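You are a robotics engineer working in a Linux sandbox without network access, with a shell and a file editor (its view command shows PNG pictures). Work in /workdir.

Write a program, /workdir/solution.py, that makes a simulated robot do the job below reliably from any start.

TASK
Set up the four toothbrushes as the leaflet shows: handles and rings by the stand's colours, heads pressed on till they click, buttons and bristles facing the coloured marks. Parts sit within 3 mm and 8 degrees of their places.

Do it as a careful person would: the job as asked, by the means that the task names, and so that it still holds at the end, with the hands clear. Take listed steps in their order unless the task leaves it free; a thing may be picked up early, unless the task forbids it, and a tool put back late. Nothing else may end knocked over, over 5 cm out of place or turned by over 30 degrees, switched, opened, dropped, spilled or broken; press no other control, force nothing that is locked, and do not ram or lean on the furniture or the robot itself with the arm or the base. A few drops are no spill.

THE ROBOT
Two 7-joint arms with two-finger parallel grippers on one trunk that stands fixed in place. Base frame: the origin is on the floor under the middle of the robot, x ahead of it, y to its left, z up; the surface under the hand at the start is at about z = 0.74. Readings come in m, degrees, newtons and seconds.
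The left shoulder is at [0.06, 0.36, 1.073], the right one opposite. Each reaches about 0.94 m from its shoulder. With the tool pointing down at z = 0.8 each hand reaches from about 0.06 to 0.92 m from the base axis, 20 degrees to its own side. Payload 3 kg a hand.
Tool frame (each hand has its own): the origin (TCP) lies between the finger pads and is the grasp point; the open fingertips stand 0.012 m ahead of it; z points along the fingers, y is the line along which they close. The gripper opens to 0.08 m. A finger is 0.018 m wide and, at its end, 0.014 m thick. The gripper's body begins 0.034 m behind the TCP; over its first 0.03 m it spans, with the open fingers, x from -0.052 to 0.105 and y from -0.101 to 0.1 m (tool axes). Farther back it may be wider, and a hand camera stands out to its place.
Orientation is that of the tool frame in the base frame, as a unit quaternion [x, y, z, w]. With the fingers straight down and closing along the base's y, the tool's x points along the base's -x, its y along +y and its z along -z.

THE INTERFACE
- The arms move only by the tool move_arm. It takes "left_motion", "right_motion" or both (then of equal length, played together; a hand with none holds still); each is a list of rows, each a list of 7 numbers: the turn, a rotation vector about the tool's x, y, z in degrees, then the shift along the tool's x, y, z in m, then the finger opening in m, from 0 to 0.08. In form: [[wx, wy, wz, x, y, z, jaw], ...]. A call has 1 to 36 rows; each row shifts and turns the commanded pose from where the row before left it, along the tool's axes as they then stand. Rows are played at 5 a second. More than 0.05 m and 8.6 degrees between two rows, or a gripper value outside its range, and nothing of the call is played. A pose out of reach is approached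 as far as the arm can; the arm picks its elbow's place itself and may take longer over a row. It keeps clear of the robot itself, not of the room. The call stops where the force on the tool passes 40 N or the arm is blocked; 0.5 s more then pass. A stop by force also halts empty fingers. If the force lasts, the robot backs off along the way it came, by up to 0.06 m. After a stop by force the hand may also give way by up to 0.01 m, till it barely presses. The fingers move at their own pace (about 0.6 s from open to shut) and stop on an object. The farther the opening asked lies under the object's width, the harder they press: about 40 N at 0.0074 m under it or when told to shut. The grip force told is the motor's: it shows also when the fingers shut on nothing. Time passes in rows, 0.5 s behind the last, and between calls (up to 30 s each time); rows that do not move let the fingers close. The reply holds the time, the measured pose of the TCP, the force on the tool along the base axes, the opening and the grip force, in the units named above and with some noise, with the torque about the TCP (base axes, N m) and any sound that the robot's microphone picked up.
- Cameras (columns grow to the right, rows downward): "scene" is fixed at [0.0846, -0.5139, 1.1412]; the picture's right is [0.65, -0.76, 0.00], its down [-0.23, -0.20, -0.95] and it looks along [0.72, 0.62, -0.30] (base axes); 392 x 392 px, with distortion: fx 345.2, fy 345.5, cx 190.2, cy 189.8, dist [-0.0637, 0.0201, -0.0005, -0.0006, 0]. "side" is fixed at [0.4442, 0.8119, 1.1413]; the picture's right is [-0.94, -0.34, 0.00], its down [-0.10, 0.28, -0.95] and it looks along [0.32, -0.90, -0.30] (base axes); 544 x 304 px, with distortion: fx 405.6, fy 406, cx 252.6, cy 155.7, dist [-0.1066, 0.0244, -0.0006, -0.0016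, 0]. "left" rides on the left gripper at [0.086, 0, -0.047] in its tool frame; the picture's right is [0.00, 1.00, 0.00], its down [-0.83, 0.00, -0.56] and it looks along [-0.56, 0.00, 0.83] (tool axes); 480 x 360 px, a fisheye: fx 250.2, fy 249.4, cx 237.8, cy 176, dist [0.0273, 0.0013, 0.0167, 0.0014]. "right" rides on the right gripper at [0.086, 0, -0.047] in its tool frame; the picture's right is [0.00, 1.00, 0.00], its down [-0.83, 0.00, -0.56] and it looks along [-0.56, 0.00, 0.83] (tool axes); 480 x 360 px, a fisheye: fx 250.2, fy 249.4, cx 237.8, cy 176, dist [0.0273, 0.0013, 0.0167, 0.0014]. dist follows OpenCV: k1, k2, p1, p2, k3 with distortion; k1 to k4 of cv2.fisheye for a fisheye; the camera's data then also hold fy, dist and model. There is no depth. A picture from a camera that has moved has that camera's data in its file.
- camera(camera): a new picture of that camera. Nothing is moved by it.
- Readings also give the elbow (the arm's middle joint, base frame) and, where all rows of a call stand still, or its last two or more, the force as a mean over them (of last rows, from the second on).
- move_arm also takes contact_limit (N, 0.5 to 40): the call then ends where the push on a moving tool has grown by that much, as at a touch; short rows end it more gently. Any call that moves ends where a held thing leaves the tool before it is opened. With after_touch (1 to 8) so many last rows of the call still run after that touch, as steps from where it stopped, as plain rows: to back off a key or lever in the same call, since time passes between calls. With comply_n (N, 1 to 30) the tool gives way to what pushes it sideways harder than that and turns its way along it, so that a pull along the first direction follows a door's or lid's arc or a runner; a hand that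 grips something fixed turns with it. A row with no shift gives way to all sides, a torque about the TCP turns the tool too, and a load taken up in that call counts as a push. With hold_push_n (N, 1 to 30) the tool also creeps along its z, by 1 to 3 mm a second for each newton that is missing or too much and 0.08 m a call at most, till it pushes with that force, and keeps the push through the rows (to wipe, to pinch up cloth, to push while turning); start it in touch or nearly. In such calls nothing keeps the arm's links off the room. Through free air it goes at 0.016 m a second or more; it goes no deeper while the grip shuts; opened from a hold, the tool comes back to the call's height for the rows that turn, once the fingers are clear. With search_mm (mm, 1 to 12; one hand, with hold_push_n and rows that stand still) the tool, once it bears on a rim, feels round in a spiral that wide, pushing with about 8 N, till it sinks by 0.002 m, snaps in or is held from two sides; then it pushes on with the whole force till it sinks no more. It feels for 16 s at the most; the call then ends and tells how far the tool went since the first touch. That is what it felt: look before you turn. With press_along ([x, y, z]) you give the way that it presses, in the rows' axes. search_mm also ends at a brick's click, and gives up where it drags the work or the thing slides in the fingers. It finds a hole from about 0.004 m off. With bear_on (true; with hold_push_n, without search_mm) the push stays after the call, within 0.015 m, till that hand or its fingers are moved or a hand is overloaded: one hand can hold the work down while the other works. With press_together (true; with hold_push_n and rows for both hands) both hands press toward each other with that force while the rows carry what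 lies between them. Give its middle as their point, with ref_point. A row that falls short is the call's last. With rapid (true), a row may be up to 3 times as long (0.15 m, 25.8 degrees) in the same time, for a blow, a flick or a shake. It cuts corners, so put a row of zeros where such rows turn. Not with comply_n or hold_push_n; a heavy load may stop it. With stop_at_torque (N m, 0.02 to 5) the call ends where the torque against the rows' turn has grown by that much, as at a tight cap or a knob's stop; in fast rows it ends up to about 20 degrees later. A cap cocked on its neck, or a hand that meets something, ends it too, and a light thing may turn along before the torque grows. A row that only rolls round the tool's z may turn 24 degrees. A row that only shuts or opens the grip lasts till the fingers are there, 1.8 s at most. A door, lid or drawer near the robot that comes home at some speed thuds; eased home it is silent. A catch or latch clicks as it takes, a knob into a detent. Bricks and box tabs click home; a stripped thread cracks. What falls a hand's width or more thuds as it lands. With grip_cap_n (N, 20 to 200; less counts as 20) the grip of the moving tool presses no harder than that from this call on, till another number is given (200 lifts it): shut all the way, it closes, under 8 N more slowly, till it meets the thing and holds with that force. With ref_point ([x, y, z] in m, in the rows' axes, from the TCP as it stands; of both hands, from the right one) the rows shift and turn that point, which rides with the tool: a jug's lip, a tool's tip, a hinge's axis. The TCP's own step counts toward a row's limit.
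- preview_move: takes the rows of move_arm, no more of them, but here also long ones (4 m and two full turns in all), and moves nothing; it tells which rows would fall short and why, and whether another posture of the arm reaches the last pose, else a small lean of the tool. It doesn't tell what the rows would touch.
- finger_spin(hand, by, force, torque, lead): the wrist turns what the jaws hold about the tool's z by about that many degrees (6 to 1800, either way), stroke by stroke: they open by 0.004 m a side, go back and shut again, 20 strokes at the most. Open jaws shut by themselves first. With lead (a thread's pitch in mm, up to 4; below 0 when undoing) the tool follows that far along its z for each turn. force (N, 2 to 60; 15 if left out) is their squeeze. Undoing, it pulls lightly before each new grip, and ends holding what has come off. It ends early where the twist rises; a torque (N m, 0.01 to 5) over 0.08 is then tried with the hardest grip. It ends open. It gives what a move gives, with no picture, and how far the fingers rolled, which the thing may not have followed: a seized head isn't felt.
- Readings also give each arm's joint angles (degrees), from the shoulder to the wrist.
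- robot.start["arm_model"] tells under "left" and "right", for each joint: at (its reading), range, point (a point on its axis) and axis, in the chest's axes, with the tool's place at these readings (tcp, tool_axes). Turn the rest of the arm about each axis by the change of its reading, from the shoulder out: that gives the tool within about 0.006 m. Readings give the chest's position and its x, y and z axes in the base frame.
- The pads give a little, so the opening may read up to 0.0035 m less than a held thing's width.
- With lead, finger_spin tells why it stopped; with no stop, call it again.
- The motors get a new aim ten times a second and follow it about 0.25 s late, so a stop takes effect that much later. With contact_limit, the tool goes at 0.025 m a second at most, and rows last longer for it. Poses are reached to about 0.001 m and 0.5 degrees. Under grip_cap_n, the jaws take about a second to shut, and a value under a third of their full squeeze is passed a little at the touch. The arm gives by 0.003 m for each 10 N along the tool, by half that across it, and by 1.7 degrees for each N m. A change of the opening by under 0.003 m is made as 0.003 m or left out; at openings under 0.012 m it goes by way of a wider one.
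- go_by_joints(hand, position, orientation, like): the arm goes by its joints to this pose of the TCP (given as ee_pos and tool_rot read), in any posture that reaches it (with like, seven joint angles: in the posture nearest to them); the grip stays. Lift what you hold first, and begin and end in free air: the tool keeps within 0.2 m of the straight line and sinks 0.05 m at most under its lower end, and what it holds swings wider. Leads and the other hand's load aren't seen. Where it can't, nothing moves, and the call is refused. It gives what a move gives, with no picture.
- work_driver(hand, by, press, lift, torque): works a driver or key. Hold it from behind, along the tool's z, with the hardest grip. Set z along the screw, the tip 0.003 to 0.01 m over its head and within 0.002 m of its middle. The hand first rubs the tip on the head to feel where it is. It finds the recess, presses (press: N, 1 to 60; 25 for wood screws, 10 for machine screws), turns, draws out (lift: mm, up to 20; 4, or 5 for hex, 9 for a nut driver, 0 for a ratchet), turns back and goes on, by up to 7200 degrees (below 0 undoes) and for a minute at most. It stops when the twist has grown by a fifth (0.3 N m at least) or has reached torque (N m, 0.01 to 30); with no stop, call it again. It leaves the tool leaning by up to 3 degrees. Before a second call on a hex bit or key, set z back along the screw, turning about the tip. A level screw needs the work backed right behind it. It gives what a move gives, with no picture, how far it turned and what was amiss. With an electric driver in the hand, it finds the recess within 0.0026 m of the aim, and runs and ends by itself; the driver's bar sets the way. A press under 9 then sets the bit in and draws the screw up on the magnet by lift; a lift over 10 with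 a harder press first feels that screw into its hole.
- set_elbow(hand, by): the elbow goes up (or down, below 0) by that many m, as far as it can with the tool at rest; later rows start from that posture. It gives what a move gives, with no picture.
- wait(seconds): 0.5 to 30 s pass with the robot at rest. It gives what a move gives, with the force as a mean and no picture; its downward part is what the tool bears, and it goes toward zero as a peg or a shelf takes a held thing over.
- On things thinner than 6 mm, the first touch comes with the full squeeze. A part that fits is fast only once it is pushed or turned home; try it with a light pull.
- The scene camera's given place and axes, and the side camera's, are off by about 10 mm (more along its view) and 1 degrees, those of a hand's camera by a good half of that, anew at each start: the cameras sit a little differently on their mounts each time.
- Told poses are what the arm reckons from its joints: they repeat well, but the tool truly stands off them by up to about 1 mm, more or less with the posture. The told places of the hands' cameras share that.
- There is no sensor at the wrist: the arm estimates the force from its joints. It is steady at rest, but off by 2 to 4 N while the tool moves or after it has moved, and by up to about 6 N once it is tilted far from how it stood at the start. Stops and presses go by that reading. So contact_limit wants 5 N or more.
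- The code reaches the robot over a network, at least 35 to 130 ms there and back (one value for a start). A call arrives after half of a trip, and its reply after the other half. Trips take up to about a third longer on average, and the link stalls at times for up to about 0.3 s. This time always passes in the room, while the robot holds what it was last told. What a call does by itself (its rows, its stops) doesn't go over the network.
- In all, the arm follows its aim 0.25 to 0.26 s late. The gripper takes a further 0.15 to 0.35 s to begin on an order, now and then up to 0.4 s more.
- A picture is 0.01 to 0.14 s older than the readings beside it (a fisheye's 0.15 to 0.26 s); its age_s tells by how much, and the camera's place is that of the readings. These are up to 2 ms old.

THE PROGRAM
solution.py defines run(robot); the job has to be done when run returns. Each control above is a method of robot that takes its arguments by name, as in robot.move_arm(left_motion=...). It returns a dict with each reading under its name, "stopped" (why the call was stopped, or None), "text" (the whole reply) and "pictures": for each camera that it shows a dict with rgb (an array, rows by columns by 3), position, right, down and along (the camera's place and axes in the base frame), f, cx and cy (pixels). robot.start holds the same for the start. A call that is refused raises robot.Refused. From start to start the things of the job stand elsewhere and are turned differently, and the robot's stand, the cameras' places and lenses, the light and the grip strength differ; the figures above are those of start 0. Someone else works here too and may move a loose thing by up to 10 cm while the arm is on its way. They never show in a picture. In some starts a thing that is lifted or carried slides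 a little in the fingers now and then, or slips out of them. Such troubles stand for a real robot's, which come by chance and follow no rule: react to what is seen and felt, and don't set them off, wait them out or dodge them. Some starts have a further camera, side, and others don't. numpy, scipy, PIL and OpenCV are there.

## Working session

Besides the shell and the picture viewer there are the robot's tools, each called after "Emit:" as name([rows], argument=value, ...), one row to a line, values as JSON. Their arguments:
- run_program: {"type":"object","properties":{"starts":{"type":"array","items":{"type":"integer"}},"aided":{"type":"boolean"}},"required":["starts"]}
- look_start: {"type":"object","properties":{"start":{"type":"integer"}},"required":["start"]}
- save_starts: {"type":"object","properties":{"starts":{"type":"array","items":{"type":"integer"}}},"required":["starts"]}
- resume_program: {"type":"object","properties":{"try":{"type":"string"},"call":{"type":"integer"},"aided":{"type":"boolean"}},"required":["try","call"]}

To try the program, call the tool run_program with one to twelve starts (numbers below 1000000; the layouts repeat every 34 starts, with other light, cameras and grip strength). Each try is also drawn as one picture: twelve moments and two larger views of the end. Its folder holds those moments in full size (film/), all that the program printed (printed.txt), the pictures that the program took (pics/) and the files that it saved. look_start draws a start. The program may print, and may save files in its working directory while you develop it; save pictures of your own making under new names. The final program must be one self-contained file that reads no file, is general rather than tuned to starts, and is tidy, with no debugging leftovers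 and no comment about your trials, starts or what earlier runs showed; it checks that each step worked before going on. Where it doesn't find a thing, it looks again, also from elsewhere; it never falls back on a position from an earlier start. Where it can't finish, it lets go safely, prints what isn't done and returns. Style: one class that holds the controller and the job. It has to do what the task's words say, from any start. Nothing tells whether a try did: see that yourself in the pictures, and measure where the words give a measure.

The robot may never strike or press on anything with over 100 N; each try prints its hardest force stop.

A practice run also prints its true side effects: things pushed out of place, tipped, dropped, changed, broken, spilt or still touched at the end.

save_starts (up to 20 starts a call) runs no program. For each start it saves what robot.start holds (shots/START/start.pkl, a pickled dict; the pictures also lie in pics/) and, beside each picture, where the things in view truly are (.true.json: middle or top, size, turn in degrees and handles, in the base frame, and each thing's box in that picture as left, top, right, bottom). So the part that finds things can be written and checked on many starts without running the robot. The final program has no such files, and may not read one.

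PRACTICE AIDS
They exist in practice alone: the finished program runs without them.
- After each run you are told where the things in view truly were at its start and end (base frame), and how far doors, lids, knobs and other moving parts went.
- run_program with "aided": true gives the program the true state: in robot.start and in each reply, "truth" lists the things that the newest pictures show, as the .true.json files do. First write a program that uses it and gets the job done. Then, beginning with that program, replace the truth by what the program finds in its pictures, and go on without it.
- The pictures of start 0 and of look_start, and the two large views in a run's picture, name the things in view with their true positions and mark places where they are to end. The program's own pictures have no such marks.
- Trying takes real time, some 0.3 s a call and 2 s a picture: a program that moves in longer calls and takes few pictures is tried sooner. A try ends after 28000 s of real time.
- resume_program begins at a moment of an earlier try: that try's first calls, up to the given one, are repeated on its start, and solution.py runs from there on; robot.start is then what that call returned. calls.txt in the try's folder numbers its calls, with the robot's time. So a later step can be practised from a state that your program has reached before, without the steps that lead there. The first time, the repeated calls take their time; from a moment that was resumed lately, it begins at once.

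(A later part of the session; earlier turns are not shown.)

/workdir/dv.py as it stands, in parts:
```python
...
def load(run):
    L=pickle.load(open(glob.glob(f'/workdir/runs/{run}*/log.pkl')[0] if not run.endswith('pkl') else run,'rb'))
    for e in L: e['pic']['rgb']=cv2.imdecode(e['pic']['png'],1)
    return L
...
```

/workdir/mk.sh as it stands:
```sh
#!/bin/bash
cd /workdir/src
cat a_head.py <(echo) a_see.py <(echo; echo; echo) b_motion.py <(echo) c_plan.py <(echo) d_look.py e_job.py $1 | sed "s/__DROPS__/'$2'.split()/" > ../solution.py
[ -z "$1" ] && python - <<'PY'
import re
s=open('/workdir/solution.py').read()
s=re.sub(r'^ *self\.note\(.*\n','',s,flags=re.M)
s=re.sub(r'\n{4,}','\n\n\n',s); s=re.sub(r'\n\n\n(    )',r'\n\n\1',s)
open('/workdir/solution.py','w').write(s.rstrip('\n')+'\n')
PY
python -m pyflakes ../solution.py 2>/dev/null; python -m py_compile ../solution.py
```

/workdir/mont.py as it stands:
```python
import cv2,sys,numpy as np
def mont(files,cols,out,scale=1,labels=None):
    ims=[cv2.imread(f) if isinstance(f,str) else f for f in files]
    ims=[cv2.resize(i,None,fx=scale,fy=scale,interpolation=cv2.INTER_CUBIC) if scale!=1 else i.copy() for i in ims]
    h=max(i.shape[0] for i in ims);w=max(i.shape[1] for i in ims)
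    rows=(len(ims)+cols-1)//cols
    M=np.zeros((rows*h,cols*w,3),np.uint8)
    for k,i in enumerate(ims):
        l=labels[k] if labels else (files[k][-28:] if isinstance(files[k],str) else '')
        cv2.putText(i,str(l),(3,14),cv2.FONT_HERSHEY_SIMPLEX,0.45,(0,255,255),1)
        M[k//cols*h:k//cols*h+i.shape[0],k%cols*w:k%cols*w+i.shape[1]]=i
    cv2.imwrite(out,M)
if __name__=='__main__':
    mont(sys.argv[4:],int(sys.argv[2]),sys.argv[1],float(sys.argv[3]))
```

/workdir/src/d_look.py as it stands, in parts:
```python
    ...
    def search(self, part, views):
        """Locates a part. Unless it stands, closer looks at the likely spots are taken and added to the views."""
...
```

Emit:
run_program(starts=[250,252,253,254,255,256,257,258,259,260,261], aided=true)

```text
start 250: the program ran to its end; ended at 1037 s after 765 calls; force stops 0; side effects: none; picture: runs/030_start250/film.png
truly, at the start (base frame, m): blue toothbrush handle middle [0.721, 0.37, 0.828], turned -31.0 degrees; blue marker ring middle [0.698, -0.147, 0.768], turned -88.0 degrees; green toothbrush handle middle [0.96, 0.486, 0.828], turned -96.0 degrees; green marker ring middle [0.695, -0.047, 0.768], turned -88.0 degrees; pink toothbrush handle middle [0.808, 0.461, 0.828], turned -90.0 degrees; pink marker ring middle [0.699, -0.197, 0.768], turned -88.0 degrees; orange toothbrush handle middle [0.749, 0.25, 0.828], turned -97.0 degrees; orange marker ring middle [0.696, -0.097, 0.768], turned -88.0 degrees; brush head middle [0.749, -0.045, 0.79], turned -108.0 degrees; brush head middle [0.751, -0.096, 0.79], turned -73.0 degrees; brush head middle [0.752, -0.145, 0.79], turned -88.0 degrees; brush head middle [0.753, -0.196, 0.79], turned -58.0 degrees
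truly, at the end (base frame, m): blue toothbrush handle middle [0.837, 0.236, 0.835], turned -90.0 degrees; blue marker ring middle [0.837, 0.236, 0.9], turned -86.0 degrees; green toothbrush handle middle [0.837, 0.178, 0.835], turned -89.0 degrees; green marker ring middle [0.837, 0.178, 0.9], turned -77.0 degrees; pink toothbrush handle middle [0.836, 0.121, 0.835], turned -92.0 degrees; pink marker ring middle [0.836, 0.121, 0.9], turned -83.0 degrees; orange toothbrush handle middle [0.837, 0.062, 0.835], turned -90.0 degrees; orange marker ring middle [0.837, 0.062, 0.9], turned -74.0 degrees; brush head middle [0.835, 0.236, 0.94], turned -90.0 degrees; brush head middle [0.835, 0.178, 0.94], turned -90.0 degrees; brush head middle [0.834, 0.121, 0.94], turned -89.0 degrees; brush head middle [0.835, 0.062, 0.94], turned -90.0 degrees
Looking again: the head for the green handle has slipped out of the fingers.
All four toothbrushes are set up.
moves 15 ['TROUBLE the head for the green handle has slipped out of the fing']

start 252: the program ran to its end; ended at 969 s after 723 calls; force stops 0; side effects: none; picture: runs/030_start252/film.png
truly, at the start (base frame, m): blue toothbrush handle middle [0.622, 0.193, 0.828], turned -53.0 degrees; blue marker ring middle [0.689, -0.266, 0.768], turned -78.0 degrees; green toothbrush handle middle [0.924, 0.31, 0.828], turned -87.0 degrees; green marker ring middle [0.668, -0.168, 0.768], turned -78.0 degrees; pink toothbrush handle middle [0.759, 0.334, 0.828], turned -63.0 degrees; pink marker ring middle [0.699, -0.314, 0.768], turned -78.0 degrees; orange toothbrush handle middle [0.824, 0.317, 0.828], turned -71.0 degrees; orange marker ring middle [0.678, -0.217, 0.768], turned -78.0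 degrees; brush head middle [0.721, -0.156, 0.79], turned -98.0 degrees; brush head middle [0.731, -0.206, 0.79], turned -63.0 degrees; brush head middle [0.742, -0.254, 0.79], turned -78.0 degrees; brush head middle [0.753, -0.304, 0.79], turned -48.0 degrees; brush head board middle [0.711, -0.235, 0.754], turned -78.0 degrees
truly, at the end (base frame, m): blue toothbrush handle middle [0.836, 0.136, 0.835], turned -91.0 degrees; blue marker ring middle [0.837, 0.136, 0.9], turned -73.0 degrees; green toothbrush handle middle [0.836, 0.079, 0.835], turned -92.0 degrees; green marker ring middle [0.836, 0.079, 0.9], turned -63.0 degrees; pink toothbrush handle middle [0.836, 0.021, 0.835], turned -90.0 degrees; pink marker ring middle [0.836, 0.021, 0.9], turned -92.0 degrees; orange toothbrush handle middle [0.837, -0.037, 0.835], turned -89.0 degrees; orange marker ring middle [0.837, -0.037, 0.9], turned -43.0 degrees; brush head middle [0.835, 0.136, 0.94], turned -90.0 degrees; brush head middle [0.834, 0.079, 0.94], turned -91.0 degrees; brush head middle [0.834, 0.021, 0.94], turned -91.0 degrees; brush head middle [0.835, -0.037, 0.94], turned -90.0 degrees
Looking again: the orange handle has slipped out of the fingers.
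All four toothbrushes are set up.
moves 15 ['TROUBLE the orange handle has slipped out of the fingers']

start 253: the program ran to its end; ended at 796 s after 621 calls; force stops 0; side effects: none; picture: runs/030_start253/film.png
truly, at the start (base frame, m): blue toothbrush handle middle [0.673, 0.185, 0.828], turned -34.0 degrees; blue marker ring middle [0.747, -0.309, 0.768], turned -70.0 degrees; green toothbrush handle middle [0.801, 0.397, 0.828], turned -150.0 degrees; green marker ring middle [0.713, -0.215, 0.768], turned -70.0 degrees; pink toothbrush handle middle [0.736, 0.425, 0.828], turned -118.0 degrees; pink marker ring middle [0.765, -0.356, 0.768], turned -70.0 degrees; orange toothbrush handle middle [0.915, 0.26, 0.828], turned -110.0 degrees; orange marker ring middle [0.73, -0.262, 0.768], turned -70.0 degrees; brush head middle [0.764, -0.196, 0.79], turned -90.0 degrees; brush head middle [0.781, -0.244, 0.79], turned -55.0 degrees; brush head middle [0.798, -0.291, 0.79], turned -70.0 degrees; brush head middle [0.816, -0.338, 0.79], turned -40.0 degrees; toothbrush charging stand middle [0.778, 0.05, 0.755], turned -90.0 degrees; brush head board middle [0.765, -0.276, 0.754], turned -70.0 degrees
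truly, at the end (base frame, m): blue toothbrush handle middle [0.786, 0.138, 0.835], turned -90.0 degrees; blue marker ring middle [0.786, 0.138, 0.9], turned -80.0 degrees; green toothbrush handle middle [0.787, 0.079, 0.835], turned -90.0 degrees; green marker ring middle [0.787, 0.079, 0.9], turned -50.0 degrees; pink toothbrush handle middle [0.787, 0.021, 0.835], turned -91.0 degrees; pink marker ring middle [0.786, 0.021, 0.9], turned -75.0 degrees; orange toothbrush handle middle [0.785, -0.037, 0.835], turned -90.0 degrees; orange marker ring middle [0.786, -0.037, 0.9], turned -73.0 degrees; brush head middle [0.784, 0.138, 0.94], turned -89.0 degrees; brush head middle [0.785, 0.079, 0.94], turned -90.0 degrees; brush head middle [0.785, 0.021, 0.94], turned -89.0 degrees; brush head middle [0.784, -0.037, 0.94], turned -88.0 degrees
All four toothbrushes are set up.
moves 14 []

start 254: the program ran to its end; ended at 721 s after 593 calls; force stops 0; side effects: none; picture: runs/030_start254/film.png
truly, at the start (base frame, m): blue toothbrush handle middle [0.643, 0.286, 0.828], turned -93.0 degrees; blue marker ring middle [0.718, -0.296, 0.768], turned -109.0 degrees; green toothbrush handle middle [0.894, 0.33, 0.828], turned -161.0 degrees; green marker ring middle [0.752, -0.202, 0.768], turned -109.0 degrees; pink toothbrush handle middle [0.732, 0.411, 0.828], turned -47.0 degrees; pink marker ring middle [0.702, -0.343, 0.768], turned -109.0 degrees; orange toothbrush handle middle [0.652, 0.211, 0.828], turned -133.0 degrees; orange marker ring middle [0.735, -0.249, 0.768], turned -109.0 degrees; brush head middle [0.803, -0.219, 0.79], turned -129.0 degrees; brush head middle [0.786, -0.267, 0.79], turned -94.0 degrees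; brush head middle [0.77, -0.314, 0.79], turned -109.0 degrees; brush head middle [0.753, -0.362, 0.79], turned -79.0 degrees; brush head board middle [0.753, -0.282, 0.754], turned -109.0 degrees; toothbrush charging stand middle [0.778, 0.05, 0.755], turned -90.0 degrees
truly, at the end (base frame, m): blue toothbrush handle middle [0.787, 0.137, 0.835], turned -90.0 degrees; blue marker ring middle [0.787, 0.137, 0.9], turned -83.0 degrees; green toothbrush handle middle [0.786, 0.079, 0.835], turned -91.0 degrees; green marker ring middle [0.787, 0.079, 0.9], turned -95.0 degrees; pink toothbrush handle middle [0.786, 0.021, 0.835], turned -91.0 degrees; pink marker ring middle [0.786, 0.021, 0.9], turned -92.0 degrees; orange toothbrush handle middle [0.786, -0.036, 0.835], turned -90.0 degrees; orange marker ring middle [0.786, -0.037, 0.9], turned -88.0 degrees; brush head middle [0.785, 0.137, 0.94], turned -91.0 degrees; brush head middle [0.785, 0.079, 0.94], turned -91.0 degrees; brush head middle [0.785, 0.021, 0.94], turned -90.0 degrees; brush head middle [0.784, -0.036, 0.94], turned -91.0 degrees
All four toothbrushes are set up.
moves 13 []

start 255: the program ran to its end; ended at 740 s after 569 calls; force stops 0; side effects: none; picture: runs/030_start255/film.png
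truly, at the start (base frame, m): blue toothbrush handle middle [0.601, 0.064, 0.828], turned -68.0 degrees; blue marker ring middle [0.759, -0.353, 0.768], turned -72.0 degrees; green toothbrush handle middle [0.891, 0.258, 0.828], turned -105.0 degrees; green marker ring middle [0.727, -0.258, 0.768], turned -72.0 degrees; pink toothbrush handle middle [0.61, 0.27, 0.828], turned -49.0 degrees; pink marker ring middle [0.775, -0.4, 0.768], turned -72.0 degrees; orange toothbrush handle middle [0.713, 0.219, 0.828], turned -110.0 degrees; orange marker ring middle [0.743, -0.305, 0.768], turned -72.0 degrees; brush head middle [0.779, -0.24, 0.79], turned -92.0 degrees; brush head middle [0.795, -0.289, 0.79], turned -57.0 degrees; brush head middle [0.81, -0.336, 0.79], turned -72.0 degrees; brush head middle [0.827, -0.384, 0.79], turned -42.0 degrees; brush head board middle [0.778, -0.32, 0.754], turned -72.0 degrees; toothbrush charging stand middle [0.778, -0.05, 0.755], turned -90.0 degrees
truly, at the end (base frame, m): blue toothbrush handle middle [0.786, 0.037, 0.835], turned -91.0 degrees; blue marker ring middle [0.786, 0.037, 0.9], turned -84.0 degrees; green toothbrush handle middle [0.787, -0.021, 0.835], turned -90.0 degrees; green marker ring middle [0.787, -0.021, 0.9], turned -82.0 degrees; pink toothbrush handle middle [0.787, -0.079, 0.835], turned -91.0 degrees; pink marker ring middle [0.786, -0.078, 0.9], turned -68.0 degrees; orange toothbrush handle middle [0.786, -0.137, 0.835], turned -89.0 degrees; orange marker ring middle [0.786, -0.138, 0.9], turned -72.0 degrees; brush head middle [0.784, 0.037, 0.94], turned -90.0 degrees; brush head middle [0.785, -0.021, 0.94], turned -91.0 degrees; brush head middle [0.785, -0.079, 0.94], turned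 -90.0 degrees; brush head middle [0.784, -0.137, 0.94], turned -89.0 degrees
All four toothbrushes are set up.
moves 12 []

start 256: the program ran to its end; ended at 759 s after 590 calls; force stops 0; side effects: none; picture: runs/030_start256/film.png
truly, at the start (base frame, m): blue toothbrush handle middle [0.717, 0.282, 0.828], turned -56.0 degrees; blue marker ring middle [0.695, -0.25, 0.768], turned -79.0 degrees; green toothbrush handle middle [0.837, 0.35, 0.828], turned -120.0 degrees; green marker ring middle [0.675, -0.152, 0.768], turned -79.0 degrees; pink toothbrush handle middle [0.734, 0.392, 0.828], turned -74.0 degrees; pink marker ring middle [0.705, -0.299, 0.768], turned -79.0 degrees; orange toothbrush handle middle [0.689, 0.175, 0.828], turned -137.0 degrees; orange marker ring middle [0.685, -0.201, 0.768], turned -79.0 degrees; brush head middle [0.728, -0.141, 0.79], turned -99.0 degrees; brush head middle [0.738, -0.191, 0.79], turned -64.0 degrees; brush head middle [0.748, -0.24, 0.79], turned -79.0 degrees; brush head middle [0.758, -0.289, 0.79], turned -49.0 degrees; brush head board middle [0.717, -0.22, 0.754], turned -79.0 degrees; toothbrush charging stand middle [0.778, 0.05, 0.755], turned -90.0 degrees
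truly, at the end (base frame, m): blue toothbrush handle middle [0.785, 0.137, 0.835], turned -91.0 degrees; blue marker ring middle [0.785, 0.137, 0.9], turned -78.0 degrees; green toothbrush handle middle [0.786, 0.079, 0.835], turned -88.0 degrees; green marker ring middle [0.786, 0.079, 0.9], turned -60.0 degrees; pink toothbrush handle middle [0.787, 0.02, 0.835], turned -91.0 degrees; pink marker ring middle [0.787, 0.02, 0.9], turned -78.0 degrees; orange toothbrush handle middle [0.785, -0.037, 0.835], turned -90.0 degrees; orange marker ring middle [0.785, -0.037, 0.9], turned -44.0 degrees; brush head middle [0.784, 0.136, 0.94], turned -86.0 degrees; brush head middle [0.785, 0.079, 0.94], turned -91.0 degrees; brush head middle [0.785, 0.021, 0.94], turned -93.0 degrees; brush head middle [0.784, -0.037, 0.94], turned -89.0 degrees
All four toothbrushes are set up.
moves 13 []

start 257: the program ran to its end; ended at 717 s after 562 calls; force stops 0; side effects: none; picture: runs/030_start257/film.png
truly, at the start (base frame, m): blue toothbrush handle middle [0.637, 0.277, 0.828], turned -45.0 degrees; blue marker ring middle [0.68, -0.326, 0.768], turned -63.0 degrees; green toothbrush handle middle [0.869, 0.272, 0.828], turned -147.0 degrees; green marker ring middle [0.635, -0.236, 0.768], turned -63.0 degrees; pink toothbrush handle middle [0.705, 0.28, 0.828], turned -62.0 degrees; pink marker ring middle [0.702, -0.371, 0.768], turned -63.0 degrees; orange toothbrush handle middle [0.669, 0.2, 0.828], turned -122.0 degrees; orange marker ring middle [0.657, -0.281, 0.768], turned -63.0 degrees; brush head middle [0.683, -0.212, 0.79], turned -83.0 degrees; brush head middle [0.706, -0.257, 0.79], turned -48.0 degrees; brush head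 middle [0.728, -0.302, 0.79], turned -63.0 degrees; brush head middle [0.751, -0.347, 0.79], turned -33.0 degrees; brush head board middle [0.694, -0.291, 0.754], turned -63.0 degrees; toothbrush charging stand middle [0.778, 0.05, 0.755], turned -90.0 degrees
truly, at the end (base frame, m): blue toothbrush handle middle [0.787, 0.137, 0.835], turned -91.0 degrees; blue marker ring middle [0.786, 0.137, 0.9], turned -80.0 degrees; green toothbrush handle middle [0.787, 0.079, 0.835], turned -90.0 degrees; green marker ring middle [0.787, 0.079, 0.9], turned -44.0 degrees; pink toothbrush handle middle [0.786, 0.021, 0.835], turned -89.0 degrees; pink marker ring middle [0.786, 0.021, 0.9], turned -47.0 degrees; orange toothbrush handle middle [0.787, -0.037, 0.835], turned -89.0 degrees; orange marker ring middle [0.787, -0.036, 0.9], turned -56.0 degrees; brush head middle [0.785, 0.137, 0.94], turned -89.0 degrees; brush head middle [0.785, 0.079, 0.94], turned -90.0 degrees; brush head middle [0.784, 0.021, 0.94], turned -90.0 degrees; brush head middle [0.785, -0.037, 0.94], turned -91.0 degrees
All four toothbrushes are set up.
moves 12 []

start 258: the program ran to its end; ended at 716 s after 559 calls; force stops 0; side effects: none; picture: runs/030_start258/film.png
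truly, at the start (base frame, m): blue toothbrush handle middle [0.683, 0.241, 0.828], turned -78.0 degrees; blue marker ring middle [0.702, -0.255, 0.768], turned -91.0 degrees; green toothbrush handle middle [0.82, 0.343, 0.828], turned -96.0 degrees; green marker ring middle [0.704, -0.155, 0.768], turned -91.0 degrees; pink toothbrush handle middle [0.717, 0.352, 0.828], turned -107.0 degrees; pink marker ring middle [0.701, -0.305, 0.768], turned -91.0 degrees; orange toothbrush handle middle [0.724, 0.295, 0.828], turned -96.0 degrees; orange marker ring middle [0.703, -0.205, 0.768], turned -91.0 degrees; brush head middle [0.758, -0.156, 0.79], turned -111.0 degrees; brush head middle [0.757, -0.207, 0.79], turned -76.0 degrees; brush head middle [0.756, -0.256, 0.79], turned -91.0 degrees; brush head middle [0.756, -0.307, 0.79], turned -61.0 degrees; brush head board middle [0.731, -0.231, 0.754], turned -91.0 degrees; toothbrush charging stand middle [0.778, 0.05, 0.755], turned -90.0 degrees
truly, at the end (base frame, m): blue toothbrush handle middle [0.787, 0.137, 0.835], turned -90.0 degrees; blue marker ring middle [0.787, 0.137, 0.9], turned -108.0 degrees; green toothbrush handle middle [0.787, 0.079, 0.835], turned -91.0 degrees; green marker ring middle [0.787, 0.079, 0.9], turned -61.0 degrees; pink toothbrush handle middle [0.786, 0.02, 0.835], turned -90.0 degrees; pink marker ring middle [0.786, 0.02, 0.9], turned -92.0 degrees; orange toothbrush handle middle [0.787, -0.037, 0.835], turned -89.0 degrees; orange marker ring middle [0.786, -0.036, 0.9], turned -63.0 degrees; brush head middle [0.785, 0.137, 0.94], turned -92.0 degrees; brush head middle [0.786, 0.079, 0.941], turned -91.0 degrees; brush head middle [0.784, 0.02, 0.94], turned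 -90.0 degrees; brush head middle [0.785, -0.037, 0.94], turned -90.0 degrees
All four toothbrushes are set up.
moves 12 []

start 259: the program ran to its end; ended at 875 s after 695 calls; force stops 0; side effects: none; picture: runs/030_start259/film.png
truly, at the start (base frame, m): blue toothbrush handle middle [0.659, 0.291, 0.828], turned -26.0 degrees; blue marker ring middle [0.682, -0.251, 0.768], turned -102.0 degrees; green toothbrush handle middle [0.932, 0.412, 0.828], turned -120.0 degrees; green marker ring middle [0.702, -0.153, 0.768], turned -102.0 degrees; pink toothbrush handle middle [0.843, 0.464, 0.828], turned -101.0 degrees; pink marker ring middle [0.672, -0.3, 0.768], turned -102.0 degrees; orange toothbrush handle middle [0.771, 0.347, 0.828], turned -79.0 degrees; orange marker ring middle [0.692, -0.202, 0.768], turned -102.0 degrees; brush head middle [0.755, -0.163, 0.79], turned -122.0 degrees; brush head middle [0.745, -0.213, 0.79], turned -87.0 degrees; brush head middle [0.735, -0.262, 0.79], turned -102.0 degrees; brush head middle [0.725, -0.312, 0.79], turned -72.0 degrees; brush head board middle [0.714, -0.232, 0.754], turned -102.0 degrees; toothbrush charging stand middle [0.828, 0.1, 0.755], turned -90.0 degrees
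truly, at the end (base frame, m): blue toothbrush handle middle [0.837, 0.187, 0.835], turned -90.0 degrees; blue marker ring middle [0.837, 0.187, 0.9], turned -97.0 degrees; green toothbrush handle middle [0.836, 0.13, 0.835], turned -90.0 degrees; green marker ring middle [0.837, 0.13, 0.9], turned -91.0 degrees; pink toothbrush handle middle [0.836, 0.07, 0.835], turned -92.0 degrees; pink marker ring middle [0.836, 0.071, 0.9], turned -112.0 degrees; orange toothbrush handle middle [0.836, 0.013, 0.835], turned -91.0 degrees; orange marker ring middle [0.836, 0.013, 0.9], turned -67.0 degrees; brush head middle [0.835, 0.187, 0.94], turned -90.0 degrees; brush head middle [0.834, 0.13, 0.94], turned -90.0 degrees; brush head middle [0.834, 0.07, 0.94], turned -90.0 degrees; brush head middle [0.835, 0.013, 0.94], turned -90.0 degrees
All four toothbrushes are set up.
moves 15 []

start 260: the program ran to its end; ended at 675 s after 552 calls; force stops 0; side effects: none; picture: runs/030_start260/film.png
truly, at the start (base frame, m): blue toothbrush handle middle [0.8, 0.3, 0.828], turned -89.0 degrees; blue marker ring middle [0.723, -0.287, 0.768], turned -113.0 degrees; green toothbrush handle middle [0.961, 0.233, 0.828], turned -116.0 degrees; green marker ring middle [0.762, -0.195, 0.768], turned -113.0 degrees; pink toothbrush handle middle [0.674, 0.344, 0.828], turned -73.0 degrees; pink marker ring middle [0.704, -0.333, 0.768], turned -113.0 degrees; orange toothbrush handle middle [0.755, 0.22, 0.828], turned -124.0 degrees; orange marker ring middle [0.742, -0.241, 0.768], turned -113.0 degrees; brush head middle [0.812, -0.216, 0.79], turned -133.0 degrees; brush head middle [0.792, -0.263, 0.79], turned -98.0 degrees; brush head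 middle [0.773, -0.309, 0.79], turned -113.0 degrees; brush head middle [0.753, -0.355, 0.79], turned -83.0 degrees; toothbrush charging stand middle [0.828, 0.0, 0.755], turned -90.0 degrees
truly, at the end (base frame, m): blue toothbrush handle middle [0.837, 0.087, 0.835], turned -90.0 degrees; blue marker ring middle [0.837, 0.088, 0.9], turned -74.0 degrees; green toothbrush handle middle [0.836, 0.03, 0.835], turned -90.0 degrees; green marker ring middle [0.836, 0.03, 0.9], turned -107.0 degrees; pink toothbrush handle middle [0.837, -0.03, 0.835], turned -89.0 degrees; pink marker ring middle [0.836, -0.03, 0.9], turned -77.0 degrees; orange toothbrush handle middle [0.836, -0.086, 0.835], turned -88.0 degrees; orange marker ring middle [0.836, -0.086, 0.9], turned -78.0 degrees; brush head middle [0.835, 0.087, 0.94], turned -91.0 degrees; brush head middle [0.835, 0.03, 0.94], turned -91.0 degrees; brush head middle [0.835, -0.03, 0.94], turned -91.0 degrees; brush head middle [0.835, -0.086, 0.94], turned -91.0 degrees
All four toothbrushes are set up.
moves 12 []

start 261: the program ran to its end; ended at 775 s after 612 calls; force stops 0; side effects: none; picture: runs/030_start261/film.png
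truly, at the start (base frame, m): blue toothbrush handle middle [0.67, 0.149, 0.828], turned -31.0 degrees; blue marker ring middle [0.682, -0.225, 0.768], turned -90.0 degrees; green toothbrush handle middle [0.79, 0.364, 0.828], turned -137.0 degrees; green marker ring middle [0.681, -0.125, 0.768], turned -90.0 degrees; pink toothbrush handle middle [0.721, 0.331, 0.828], turned -116.0 degrees; pink marker ring middle [0.682, -0.275, 0.768], turned -90.0 degrees; orange toothbrush handle middle [0.752, 0.223, 0.828], turned -135.0 degrees; orange marker ring middle [0.682, -0.175, 0.768], turned -90.0 degrees; brush head middle [0.736, -0.124, 0.79], turned -110.0 degrees; brush head middle [0.736, -0.175, 0.79], turned -75.0 degrees; brush head middle [0.736, -0.225, 0.79], turned -90.0 degrees; brush head middle [0.737, -0.275, 0.79], turned -60.0 degrees; brush head board middle [0.71, -0.2, 0.754], turned -90.0 degrees
truly, at the end (base frame, m): blue toothbrush handle middle [0.836, 0.136, 0.835], turned -90.0 degrees; blue marker ring middle [0.836, 0.136, 0.9], turned -90.0 degrees; green toothbrush handle middle [0.837, 0.078, 0.835], turned -89.0 degrees; green marker ring middle [0.837, 0.078, 0.9], turned -57.0 degrees; pink toothbrush handle middle [0.836, 0.021, 0.835], turned -92.0 degrees; pink marker ring middle [0.837, 0.021, 0.9], turned -104.0 degrees; orange toothbrush handle middle [0.836, -0.037, 0.835], turned -90.0 degrees; orange marker ring middle [0.835, -0.037, 0.9], turned -70.0 degrees; brush head middle [0.835, 0.136, 0.94], turned -90.0 degrees; brush head middle [0.835, 0.078, 0.94], turned -90.0 degrees; brush head middle [0.835, 0.021, 0.94], turned -92.0 degrees; brush head middle [0.834, -0.037, 0.94], turned -89.0 degrees
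All four toothbrushes are set up.
moves 14 []
```

```bash
cd /workdir; python - <<'EOF'
import re,glob,numpy as np,collections
S=collections.defaultdict(list)
for f in sorted(glob.glob('runs/029*/dev.txt')+glob.glob('runs/030*/dev.txt')+glob.glob('runs/028*/dev.txt')):
    kind='?'
    for l in open(f):
        m=re.search(r'MOVE \w+ (\w+)',l)
        if m: kind=m[1]
        m=re.search(r'(hold|host|examine) sup ([\d.]+)',l)
        if m: S[m[1],kind].append((float(m[2]),f[5:17]))
        m=re.search(r'mount (\w+) (\d+) ([\d.]+)',l)
        if m: S['misfit/n',''].append((-round(float(m[3])/int(m[2]),1),f[5:17]))
        if 'nudged' in l or ('!!' in l and 'snap' not in l) or 'NO FIT' in l: print(f[5:17],l.strip()[:150])
for k,v in S.items(): print(k,len(v),sorted(v)[:4],np.median([a for a,_ in v]))
EOF
```

```text
029_start242 849    nudged [0.0 0.0 0.0] 6.0 z 0.9604 F [-1.3 1.2 10.9] w 0.0084
029_start245 416   67 examine NO FIT
029_start245 454   75 examine NO FIT
('misfit/n', '') 54 [(-23.5, '029_start243'), (-14.0, '029_start244'), (-13.8, '030_start253'), (-12.6, '029_start241')] -6.800000000000001
('examine', 'handle') 525 [(0.08, '028_start239'), (0.42, '029_start242'), (0.53, '029_start243'), (0.55, '029_start248')] 0.79
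('hold', 'handle') 458 [(0.61, '029_start242'), (0.62, '030_start252'), (0.64, '030_start250'), (0.65, '030_start252')] 0.83
('examine', 'ring') 442 [(0.47, '029_start241'), (0.52, '029_start241'), (0.53, '028_start232'), (0.53, '029_start243')] 0.77
('hold', 'ring') 440 [(0.4, '028_start239'), (0.41, '028_start238'), (0.44, '028_start239'), (0.45, '028_start239')] 0.75
('host', 'ring') 109 [(0.46, '029_start243'), (0.56, '029_start244'), (0.58, '029_start242'), (0.58, '029_start243')] 0.74
('examine', 'head') 470 [(0.52, '029_start245'), (0.57, '028_start237'), (0.57, '029_start242'), (0.57, '030_start256')] 0.79
('hold', 'head') 458 [(0.59, '030_start258'), (0.61, '029_start243'), (0.61, '030_start255'), (0.62, '029_start241')] 0.82
('host', 'head') 216 [(0.45, '028_start232'), (0.48, '029_start243'), (0.48, '029_start249'), (0.49, '028_start232')] 0.71
```

```bash
cd /workdir; grep -n "MOVE.*ring\|hold sup 0.[345]" runs/028_start239/dev.txt runs/028_start238/dev.txt | cut -c1-170; cat dv.py | head -30
```

```text
runs/028_start239/dev.txt:107: 368 MOVE green ring right tilt 20 az 0 h 0.0100 turn 20 seat  [0.642 -0.265 0.764]
runs/028_start239/dev.txt:117: 408   65 hold sup 0.44 d [0.9 0.4 0.7] rot [1.9 -5.7 -0.0] err [1.5 -0.3 1.0] TILT 4 [0.38 0.44 0.42]
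runs/028_start239/dev.txt:119: 413 MOVE pink ring right tilt 20 az 10 h 0.0100 turn 5 seat  [0.622 -0.413 0.764]
runs/028_start239/dev.txt:129: 451   73 hold sup 0.52 d [0.1 0.1 -0.3] rot [0.4 -1.2 0.0] err [0.1 -0.8 0.3] TILT 4 [0.51 0.51 0.52]
runs/028_start239/dev.txt:131: 455 MOVE blue ring right tilt 20 az 10 h 0.0100 turn 10 seat  [0.629 -0.364 0.764]
runs/028_start239/dev.txt:141: 490   81 hold sup 0.45 d [4.7 2.0 6.0] rot [-0.8 2.5 -0.0] err [4.9 0.9 6.4] TILT 4 [0.33 0.38 0.44]
runs/028_start239/dev.txt:146: 505   84 hold sup 0.40 d [0.3 0.2 -0.2] rot [1.4 -4.8 -0.0] err [0.4 -0.1 0.9] TILT 4 [0.35 0.41 0.37]
runs/028_start239/dev.txt:148: 509 MOVE orange ring right tilt 20 az 5 h 0.0100 turn 10 seat  [0.635 -0.314 0.764]
runs/028_start239/dev.txt:158: 545   92 hold sup 0.59 d [1.4 -0.1 1.2] rot [1.9 -5.6 -0.1] err [0.7 -1.4 1.1] TILT 4 [0.53 0.59 0.61]
runs/028_start238/dev.txt:116: 405 MOVE green ring left tilt 30 az -30 h 0.0110 turn 15 seat  [0.713 -0.176 0.764]
runs/028_start238/dev.txt:126: 443   72 hold sup 0.56 d [2.5 -0.8 3.3] rot [-1.7 -5.6 0.1] err [2.1 -0.1 2.5] TILT 3 [0.49 0.56 0.52]
runs/028_start238/dev.txt:128: 446 MOVE pink ring right tilt 20 az 10 h 0.0100 turn 5 seat  [0.686 -0.324 0.764]
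runs/028_start238/dev.txt:140: 486 MOVE orange ring right tilt 30 az -10 h 0.0110 turn 30 seat  [0.704 -0.225 0.764]
runs/028_start238/dev.txt:150: 517   88 hold sup 0.54 d [0.2 0.0 -0.0] rot [0.2 -0.5 -0.0] err [0.3 0.6 1.0] TILT 2 [0.55 0.57 0.51]
runs/028_start238/dev.txt:152: 521 MOVE blue ring right tilt 30 az -25 h 0.0110 turn 35 seat  [0.695 -0.274 0.764]
runs/028_start238/dev.txt:162: 557   96 hold sup 0.41 d [0.2 -0.1 0.1] rot [0.2 -1.2 -0.0] err [-0.4 0.6 0.9] TILT 2 [0.39 0.34 0.43]
import pickle,cv2,sys,glob,numpy as np
from mont import mont
def load(run):
    L=pickle.load(open(glob.glob(f'/workdir/runs/{run}*/log.pkl')[0] if not run.endswith('pkl') else run,'rb'))
    for e in L: e['pic']['rgb']=cv2.imdecode(e['pic']['png'],1)
    return L
if __name__=='__main__':
    L=load(sys.argv[1]); sel=sys.argv[2]
    idx=eval(sel) if sel[0] in '[r(' and sel[:2]!='ri' and sel[:3]!='rel' else [i for i,e in enumerate(L) if sel in e['tag']]
    mont([L[i]['pic']['rgb'][...,::-1].copy() for i in idx],int(sys.argv[3]),'v/a.png',float(sys.argv[4]),labels=[f"{i} {L[i]['tag']}" for i in idx]); print(len(L))
```

```bash
cd /workdir; sed -n 131,147p runs/028_start239/dev.txt | cut -c1-170; python - <<'EOF'
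import cv2,numpy as np
from dv import load
L=load('runs/028_start239/log.pkl'); M=load('runs/028_start238/log.pkl')
ims=[cv2.resize(np.clip(X[i]['pic']['rgb'][210:310,190:290]*1.5,0,255).astype(np.uint8),None,fx=3,fy=3,interpolation=cv2.INTER_CUBIC) for X,i in ((L,64),(L,65),(L,80),(L,81),(L,83),(L,84),(M,72),(M,96))]
cv2.imwrite('v/a.png',np.vstack([np.hstack(ims[:4]),np.hstack(ims[4:])])[...,::-1])
EOF
```

```text
 455 MOVE blue ring right tilt 20 az 10 h 0.0100 turn 10 seat  [0.629 -0.364 0.764]
 461   75 examine sup 0.92 d [0.4 0.2 0.0] rot  err [0.7 0.4 0.0] 
 464   76 examine sup 0.82 d [0.1 -0.6 0.0] rot  err [0.7 -0.3 0.0] 
 471   77 examine sup 0.75 d [-0.1 0.2 0.0] rot  err [0.6 -0.1 0.0] 
 472    shut z 0.7735 F [-1.1 0.9 1.8] w 0.0158 q [-10 34 7 132 -12 -5 -184]
 475   78 hold sup 0.82 d [-0.5 -0.1 0.2] rot [-0.5 3.1 -0.0] err [0.3 -0.5 0.4] 
 480   79 hold sup 0.76 d [-0.2 -0.0 -0.2] rot [-0.3 0.6 -0.0] err [0.1 -0.7 0.0] TILT 3 
 480   79 host sup 0.75 d [0.8 0.5 0.0] rot  err [1.1 -0.4 -0.5] yaw-0 
 483   80 hold sup 0.79 d [-0.0 -0.0 -0.0] rot  err [0.0 -1.2 -0.2] TILT 4 
 489    down [0.0 0.0 0.0] -0.6 z 0.911 F [-0.7 0.0 4.1] w 0.0158 q [29 51 -1 72 -6 34 -167]
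 490   81 hold sup 0.45 d [4.7 2.0 6.0] rot [-0.8 2.5 -0.0] err [4.9 0.9 6.4] TILT 4 [0.33 0.38 0.44]
 495   82 hold sup 0.67 d [-4.0 -1.6 -5.4] rot [1.1 -2.8 0.0] err [1.3 -0.5 1.1] TILT 6 
 495   82 host sup 0.71 d [-0.1 0.1 0.0] rot  err [1.0 -0.3 -0.5] yaw+1 
 498   83 hold sup 0.73 d [-0.2 -0.1 -0.3] rot  err [0.7 -0.5 0.4] TILT 4 
 504    down [0.0 0.0 0.0] -0.5 z 0.9111 F [-0.6 0.1 4.5] w 0.0158 q [31 51 -3 72 -2 34 -169]
 505   84 hold sup 0.40 d [0.3 0.2 -0.2] rot [1.4 -4.8 -0.0] err [0.4 -0.1 0.9] TILT 4 [0.35 0.41 0.37]
 509   85 examine sup 0.77 d [-0.2 -0.6 0.0] rot  err [0.8 0.1 0.0] 
```

View /workdir/v/a.png

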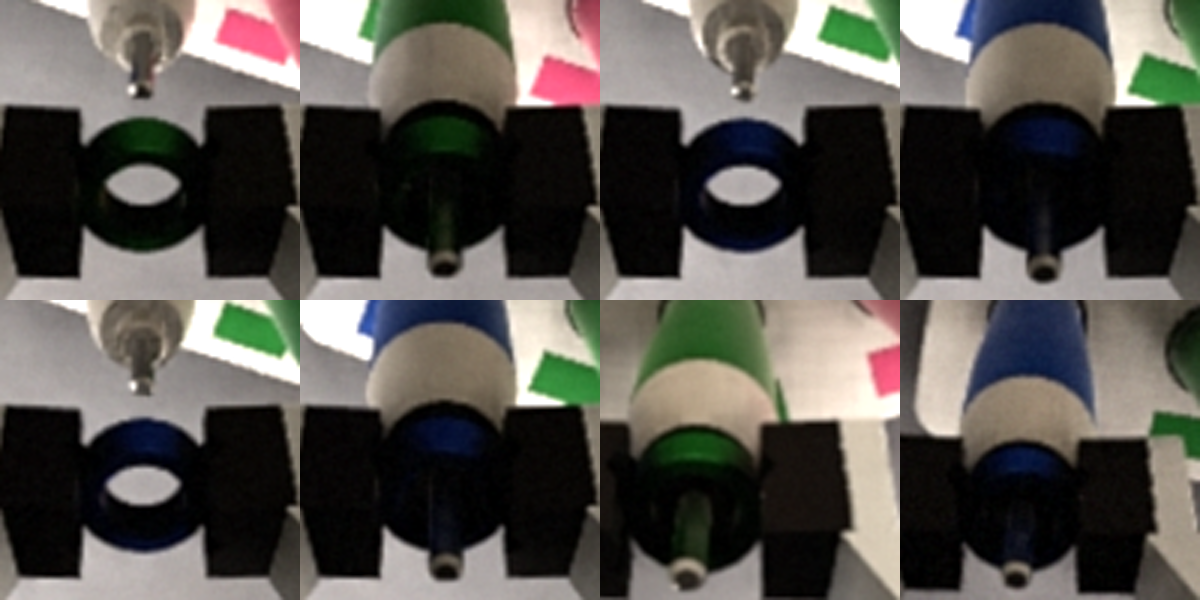

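```bash
cd /workdir; ./mk.sh z_dev.py "ring head handle"
```

```text
(no output)
```

Emit:
run_program(starts=[262,263,264,265,266], aided=true)

```text
start 262: the program ran to its end; ended at 2316 s after 1486 calls; force stops 0; side effects: none; picture: runs/031_start262/film.png
truly, at the start (base frame, m): blue toothbrush handle middle [0.668, 0.373, 0.828], turned -51.0 degrees; blue marker ring middle [0.707, -0.12, 0.768], turned -103.0 degrees; green toothbrush handle middle [0.864, 0.518, 0.828], turned -160.0 degrees; green marker ring middle [0.729, -0.023, 0.768], turned -103.0 degrees; pink toothbrush handle middle [0.7, 0.516, 0.828], turned -102.0 degrees; pink marker ring middle [0.696, -0.169, 0.768], turned -103.0 degrees; orange toothbrush handle middle [0.914, 0.384, 0.828], turned -95.0 degrees; orange marker ring middle [0.718, -0.072, 0.768], turned -103.0 degrees; brush head middle [0.782, -0.034, 0.79], turned -123.0 degrees; brush head middle [0.771, -0.084, 0.79], turned -88.0 degrees; brush head middle [0.76, -0.132, 0.79], turned -103.0 degrees; brush head middle [0.749, -0.182, 0.79], turned -73.0 degrees; brush head board middle [0.74, -0.102, 0.754], turned -103.0 degrees
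truly, at the end (base frame, m): blue toothbrush handle middle [0.837, 0.236, 0.835], turned -91.0 degrees; blue marker ring middle [0.837, 0.237, 0.9], turned -87.0 degrees; green toothbrush handle middle [0.837, 0.178, 0.835], turned -90.0 degrees; green marker ring middle [0.837, 0.178, 0.9], turned -59.0 degrees; pink toothbrush handle middle [0.836, 0.121, 0.835], turned -88.0 degrees; pink marker ring middle [0.837, 0.122, 0.9], turned -88.0 degrees; orange toothbrush handle middle [0.835, 0.063, 0.835], turned -89.0 degrees; orange marker ring middle [0.835, 0.063, 0.9], turned -72.0 degrees; brush head middle [0.835, 0.236, 0.94], turned -90.0 degrees; brush head middle [0.835, 0.178, 0.94], turned -90.0 degrees; brush head middle [0.835, 0.121, 0.94], turned -90.0 degrees; brush head middle [0.834, 0.063, 0.94], turned -90.0 degrees
Looking again: the blue handle has slipped out of the fingers.
Looking again: the green ring has slipped out of the fingers.
Looking again: the pink handle is not to be seen or not to be reached.
Looking again: the head for the green handle has slipped out of the fingers.
All four toothbrushes are set up.
moves 23 ['TROUBLE the blue handle has slipped out of the fingers', 'TROUBLE the green ring has slipped out of the fingers', 'TROUBLE the pink handle is not to be seen or not to be reached', 'TROUBLE the head for the green handle has slipped out of the fing']

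start 263: the program ran to its end; ended at 1472 s after 946 calls; force stops 0; side effects: none; picture: runs/031_start263/film.png
truly, at the start (base frame, m): blue toothbrush handle middle [0.699, 0.152, 0.828], turned -59.0 degrees; blue marker ring middle [0.65, -0.312, 0.768], turned -63.0 degrees; green toothbrush handle middle [0.891, 0.365, 0.828], turned -115.0 degrees; green marker ring middle [0.605, -0.223, 0.768], turned -63.0 degrees; pink toothbrush handle middle [0.647, 0.262, 0.828], turned -102.0 degrees; pink marker ring middle [0.672, -0.357, 0.768], turned -63.0 degrees; orange toothbrush handle middle [0.703, 0.255, 0.828], turned -79.0 degrees; orange marker ring middle [0.627, -0.268, 0.768], turned -63.0 degrees; brush head middle [0.653, -0.198, 0.79], turned -83.0 degrees; brush head middle [0.676, -0.244, 0.79], turned -48.0 degrees; brush head middle [0.698, -0.288, 0.79], turned -63.0 degrees; brush head middle [0.721, -0.333, 0.79], turned -33.0 degrees; brush head board middle [0.663, -0.277, 0.754], turned -63.0 degrees; toothbrush charging stand middle [0.778, 0.05, 0.755], turned -90.0 degrees
truly, at the end (base frame, m): blue toothbrush handle middle [0.785, 0.136, 0.835], turned -91.0 degrees; blue marker ring middle [0.786, 0.136, 0.9], turned -86.0 degrees; green toothbrush handle middle [0.787, 0.079, 0.835], turned -86.0 degrees; green marker ring middle [0.787, 0.079, 0.9], turned -54.0 degrees; pink toothbrush handle middle [0.786, 0.021, 0.835], turned -90.0 degrees; pink marker ring middle [0.786, 0.021, 0.9], turned -64.0 degrees; orange toothbrush handle middle [0.787, -0.037, 0.835], turned -90.0 degrees; orange marker ring middle [0.786, -0.037, 0.9], turned -52.0 degrees; brush head middle [0.723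, -0.019, 0.747], turned -176.0 degrees; brush head middle [0.785, 0.079, 0.94], turned -90.0 degrees; brush head middle [0.785, 0.022, 0.94], turned -91.0 degrees; brush head middle [0.785, -0.037, 0.94], turned -90.0 degrees
Looking again: the pink handle has slipped out of the fingers.
Looking again: the green ring has slipped out of the fingers.
Looking again: the head for the blue handle has slipped out of the fingers.
Looking again: the head for the blue handle is not to be seen or not to be reached.
Looking again: the head for the blue handle is not to be seen or not to be reached.
Looking again: the head for the blue handle is not to be seen or not to be reached.
Looking again: the head for the blue handle is not to be seen or not to be reached.
Looking again: the head for the blue handle is not to be seen or not to be reached.
Not done: head for the blue handle.
moves 14 ['TROUBLE the pink handle has slipped out of the fingers', 'TROUBLE the green ring has slipped out of the fingers', 'TROUBLE the head for the blue handle has slipped out of the finge', 'TROUBLE the head for the blue handle is not to be seen or not to ', 'TROUBLE the head for the blue handle is not to be seen or not to ', 'TROUBLE the head for the blue handle is not to be seen or not to ', 'TROUBLE the head for the blue handle is not to be seen or not to ', 'TROUBLE the head for the blue handle is not to be seen or not to ']

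start 264: the program ran to its end; ended at 1413 s after 922 calls; force stops 0; side effects: none; picture: runs/031_start264/film.png
truly, at the start (base frame, m): blue toothbrush handle middle [0.742, 0.226, 0.828], turned -71.0 degrees; blue marker ring middle [0.66, -0.297, 0.768], turned -77.0 degrees; green toothbrush handle middle [0.695, 0.3, 0.828], turned -144.0 degrees; green marker ring middle [0.638, -0.2, 0.768], turned -77.0 degrees; pink toothbrush handle middle [0.689, 0.417, 0.828], turned -58.0 degrees; pink marker ring middle [0.67, -0.346, 0.768], turned -77.0 degrees; orange toothbrush handle middle [0.814, 0.294, 0.828], turned -77.0 degrees; orange marker ring middle [0.649, -0.249, 0.768], turned -77.0 degrees; brush head middle [0.691, -0.187, 0.79], turned -97.0 degrees; brush head middle [0.702, -0.237, 0.79], turned -62.0 degrees; brush head middle [0.713, -0.286, 0.79], turned -77.0 degrees; brush head middle [0.724, -0.335, 0.79], turned -47.0 degrees; brush head board middle [0.682, -0.267, 0.754], turned -77.0 degrees
truly, at the end (base frame, m): blue toothbrush handle middle [0.786, 0.138, 0.835], turned -90.0 degrees; blue marker ring middle [0.786, 0.138, 0.9], turned -117.0 degrees; green toothbrush handle middle [0.787, 0.079, 0.835], turned -89.0 degrees; green marker ring middle [0.786, 0.079, 0.9], turned -60.0 degrees; pink toothbrush handle middle [0.787, 0.02, 0.835], turned -90.0 degrees; pink marker ring middle [0.787, 0.02, 0.9], turned -74.0 degrees; orange toothbrush handle middle [0.786, -0.037, 0.835], turned -89.0 degrees; orange marker ring middle [0.786, -0.037, 0.9], turned -79.0 degrees; brush head middle [0.785, 0.138, 0.94], turned -89.0 degrees; brush head middle [0.785, 0.079, 0.94], turned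 -90.0 degrees; brush head middle [0.785, 0.021, 0.94], turned -91.0 degrees; brush head middle [0.785, -0.037, 0.94], turned -89.0 degrees
Looking again: the blue handle has slipped out of the fingers.
Looking again: the blue handle is not to be seen or not to be reached.
Looking again: the blue ring has slipped out of the fingers.
Looking again: the head for the green handle has slipped out of the fingers.
All four toothbrushes are set up.
moves 16 ['TROUBLE the blue handle has slipped out of the fingers', 'TROUBLE the blue handle is not to be seen or not to be reached', 'TROUBLE the blue ring has slipped out of the fingers', 'TROUBLE the head for the green handle has slipped out of the fing']

start 265: the program ran to its end; ended at 1796 s after 1069 calls; force stops 0; side effects: none; picture: runs/031_start265/film.png
truly, at the start (base frame, m): blue toothbrush handle middle [0.785, 0.208, 0.828], turned -98.0 degrees; blue marker ring middle [0.661, -0.242, 0.768], turned -96.0 degrees; green toothbrush handle middle [0.864, 0.343, 0.828], turned -162.0 degrees; green marker ring middle [0.672, -0.143, 0.768], turned -96.0 degrees; pink toothbrush handle middle [0.71, 0.232, 0.828], turned -56.0 degrees; pink marker ring middle [0.656, -0.292, 0.768], turned -96.0 degrees; orange toothbrush handle middle [0.79, 0.266, 0.828], turned -115.0 degrees; orange marker ring middle [0.666, -0.193, 0.768], turned -96.0 degrees; brush head middle [0.726, -0.148, 0.79], turned -116.0 degrees; brush head middle [0.72, -0.199, 0.79], turned -81.0 degrees; brush head middle [0.715, -0.248, 0.79], turned -96.0 degrees; brush head middle [0.71, -0.299, 0.79], turned -66.0 degrees; brush head board middle [0.691, -0.221, 0.754], turned -96.0 degrees; toothbrush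 charging stand middle [0.828, 0.0, 0.755], turned -90.0 degrees
truly, at the end (base frame, m): blue toothbrush handle middle [0.836, 0.086, 0.835], turned -90.0 degrees; blue marker ring middle [0.836, 0.086, 0.9], turned -90.0 degrees; green toothbrush handle middle [0.88, 0.039, 0.754], turned 179.0 degrees; green marker ring middle [0.672, -0.143, 0.768], turned -96.0 degrees; pink toothbrush handle middle [0.836, -0.029, 0.835], turned -90.0 degrees; pink marker ring middle [0.836, -0.029, 0.9], turned -92.0 degrees; orange toothbrush handle middle [0.837, -0.088, 0.835], turned -90.0 degrees; orange marker ring middle [0.836, -0.088, 0.9], turned -70.0 degrees; brush head middle [0.834, 0.086, 0.94], turned -90.0 degrees; brush head middle [0.72, -0.199, 0.79], turned -81.0 degrees; brush head middle [0.834, -0.029, 0.94], turned -90.0 degrees; brush head middle [0.835, -0.087, 0.94], turned -91.0 degrees
Looking again: the green handle has slipped out of the fingers.
Looking again: the blue handle does not go in.
Looking again: the green handle is not to be seen or not to be reached.
Looking again: the green handle is not to be seen or not to be reached.
Looking again: the green handle is not to be seen or not to be reached.
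Looking again: the green handle is not to be seen or not to be reached.
Looking again: the green handle is not to be seen or not to be reached.
Looking again: the head for the blue handle has slipped out of the fingers.
Not done: green handle, green ring, head for the green handle.
moves 14 ['TROUBLE the green handle has slipped out of the fingers', 'TROUBLE the blue handle does not go in', 'TROUBLE the green handle is not to be seen or not to be reached', 'TROUBLE the green handle is not to be seen or not to be reached', 'TROUBLE the green handle is not to be seen or not to be reached', 'TROUBLE the green handle is not to be seen or not to be reached', 'TROUBLE the green handle is not to be seen or not to be reached', 'TROUBLE the head for the blue handle has slipped out of the finge']

start 266: the program ran to its end; ended at 1442 s after 996 calls; force stops 0; side effects: none; picture: runs/031_start266/film.png
truly, at the start (base frame, m): blue toothbrush handle middle [0.722, 0.168, 0.828], turned -89.0 degrees; blue marker ring middle [0.62, -0.259, 0.768], turned -126.0 degrees; green toothbrush handle middle [0.88, 0.298, 0.828], turned -159.0 degrees; green marker ring middle [0.679, -0.179, 0.768], turned -126.0 degrees; pink toothbrush handle middle [0.702, 0.282, 0.828], turned -88.0 degrees; pink marker ring middle [0.59, -0.3, 0.768], turned -126.0 degrees; orange toothbrush handle middle [0.811, 0.176, 0.828], turned -85.0 degrees; orange marker ring middle [0.649, -0.219, 0.768], turned -126.0 degrees; brush head middle [0.723, -0.21, 0.79], turned -146.0 degrees; brush head middle [0.693, -0.252, 0.79], turned -111.0 degrees; brush head middle [0.663, -0.291, 0.79], turned -126.0 degrees; brush head middle [0.634, -0.333, 0.79], turned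 -96.0 degrees
truly, at the end (base frame, m): blue toothbrush handle middle [0.786, 0.087, 0.835], turned -91.0 degrees; blue marker ring middle [0.786, 0.087, 0.9], turned -121.0 degrees; green toothbrush handle middle [0.787, 0.029, 0.835], turned -90.0 degrees; green marker ring middle [0.787, 0.029, 0.9], turned -107.0 degrees; pink toothbrush handle middle [0.786, -0.029, 0.835], turned -91.0 degrees; pink marker ring middle [0.786, -0.029, 0.9], turned -72.0 degrees; orange toothbrush handle middle [0.786, -0.087, 0.835], turned -86.0 degrees; orange marker ring middle [0.786, -0.086, 0.9], turned -83.0 degrees; brush head middle [0.785, 0.087, 0.94], turned -91.0 degrees; brush head middle [0.785, 0.029, 0.94], turned -91.0 degrees; brush head middle [0.784, -0.03, 0.94], turned -89.0 degrees; brush head middle [0.784, -0.087, 0.94], turned -90.0 degrees
Looking again: the pink handle has slipped out of the fingers.
Looking again: the green ring has slipped out of the fingers.
Looking again: the head for the pink handle has slipped out of the fingers.
All four toothbrushes are set up.
moves 20 ['TROUBLE the pink handle has slipped out of the fingers', 'TROUBLE the green ring has slipped out of the fingers', 'TROUBLE the head for the pink handle has slipped out of the finge']
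```

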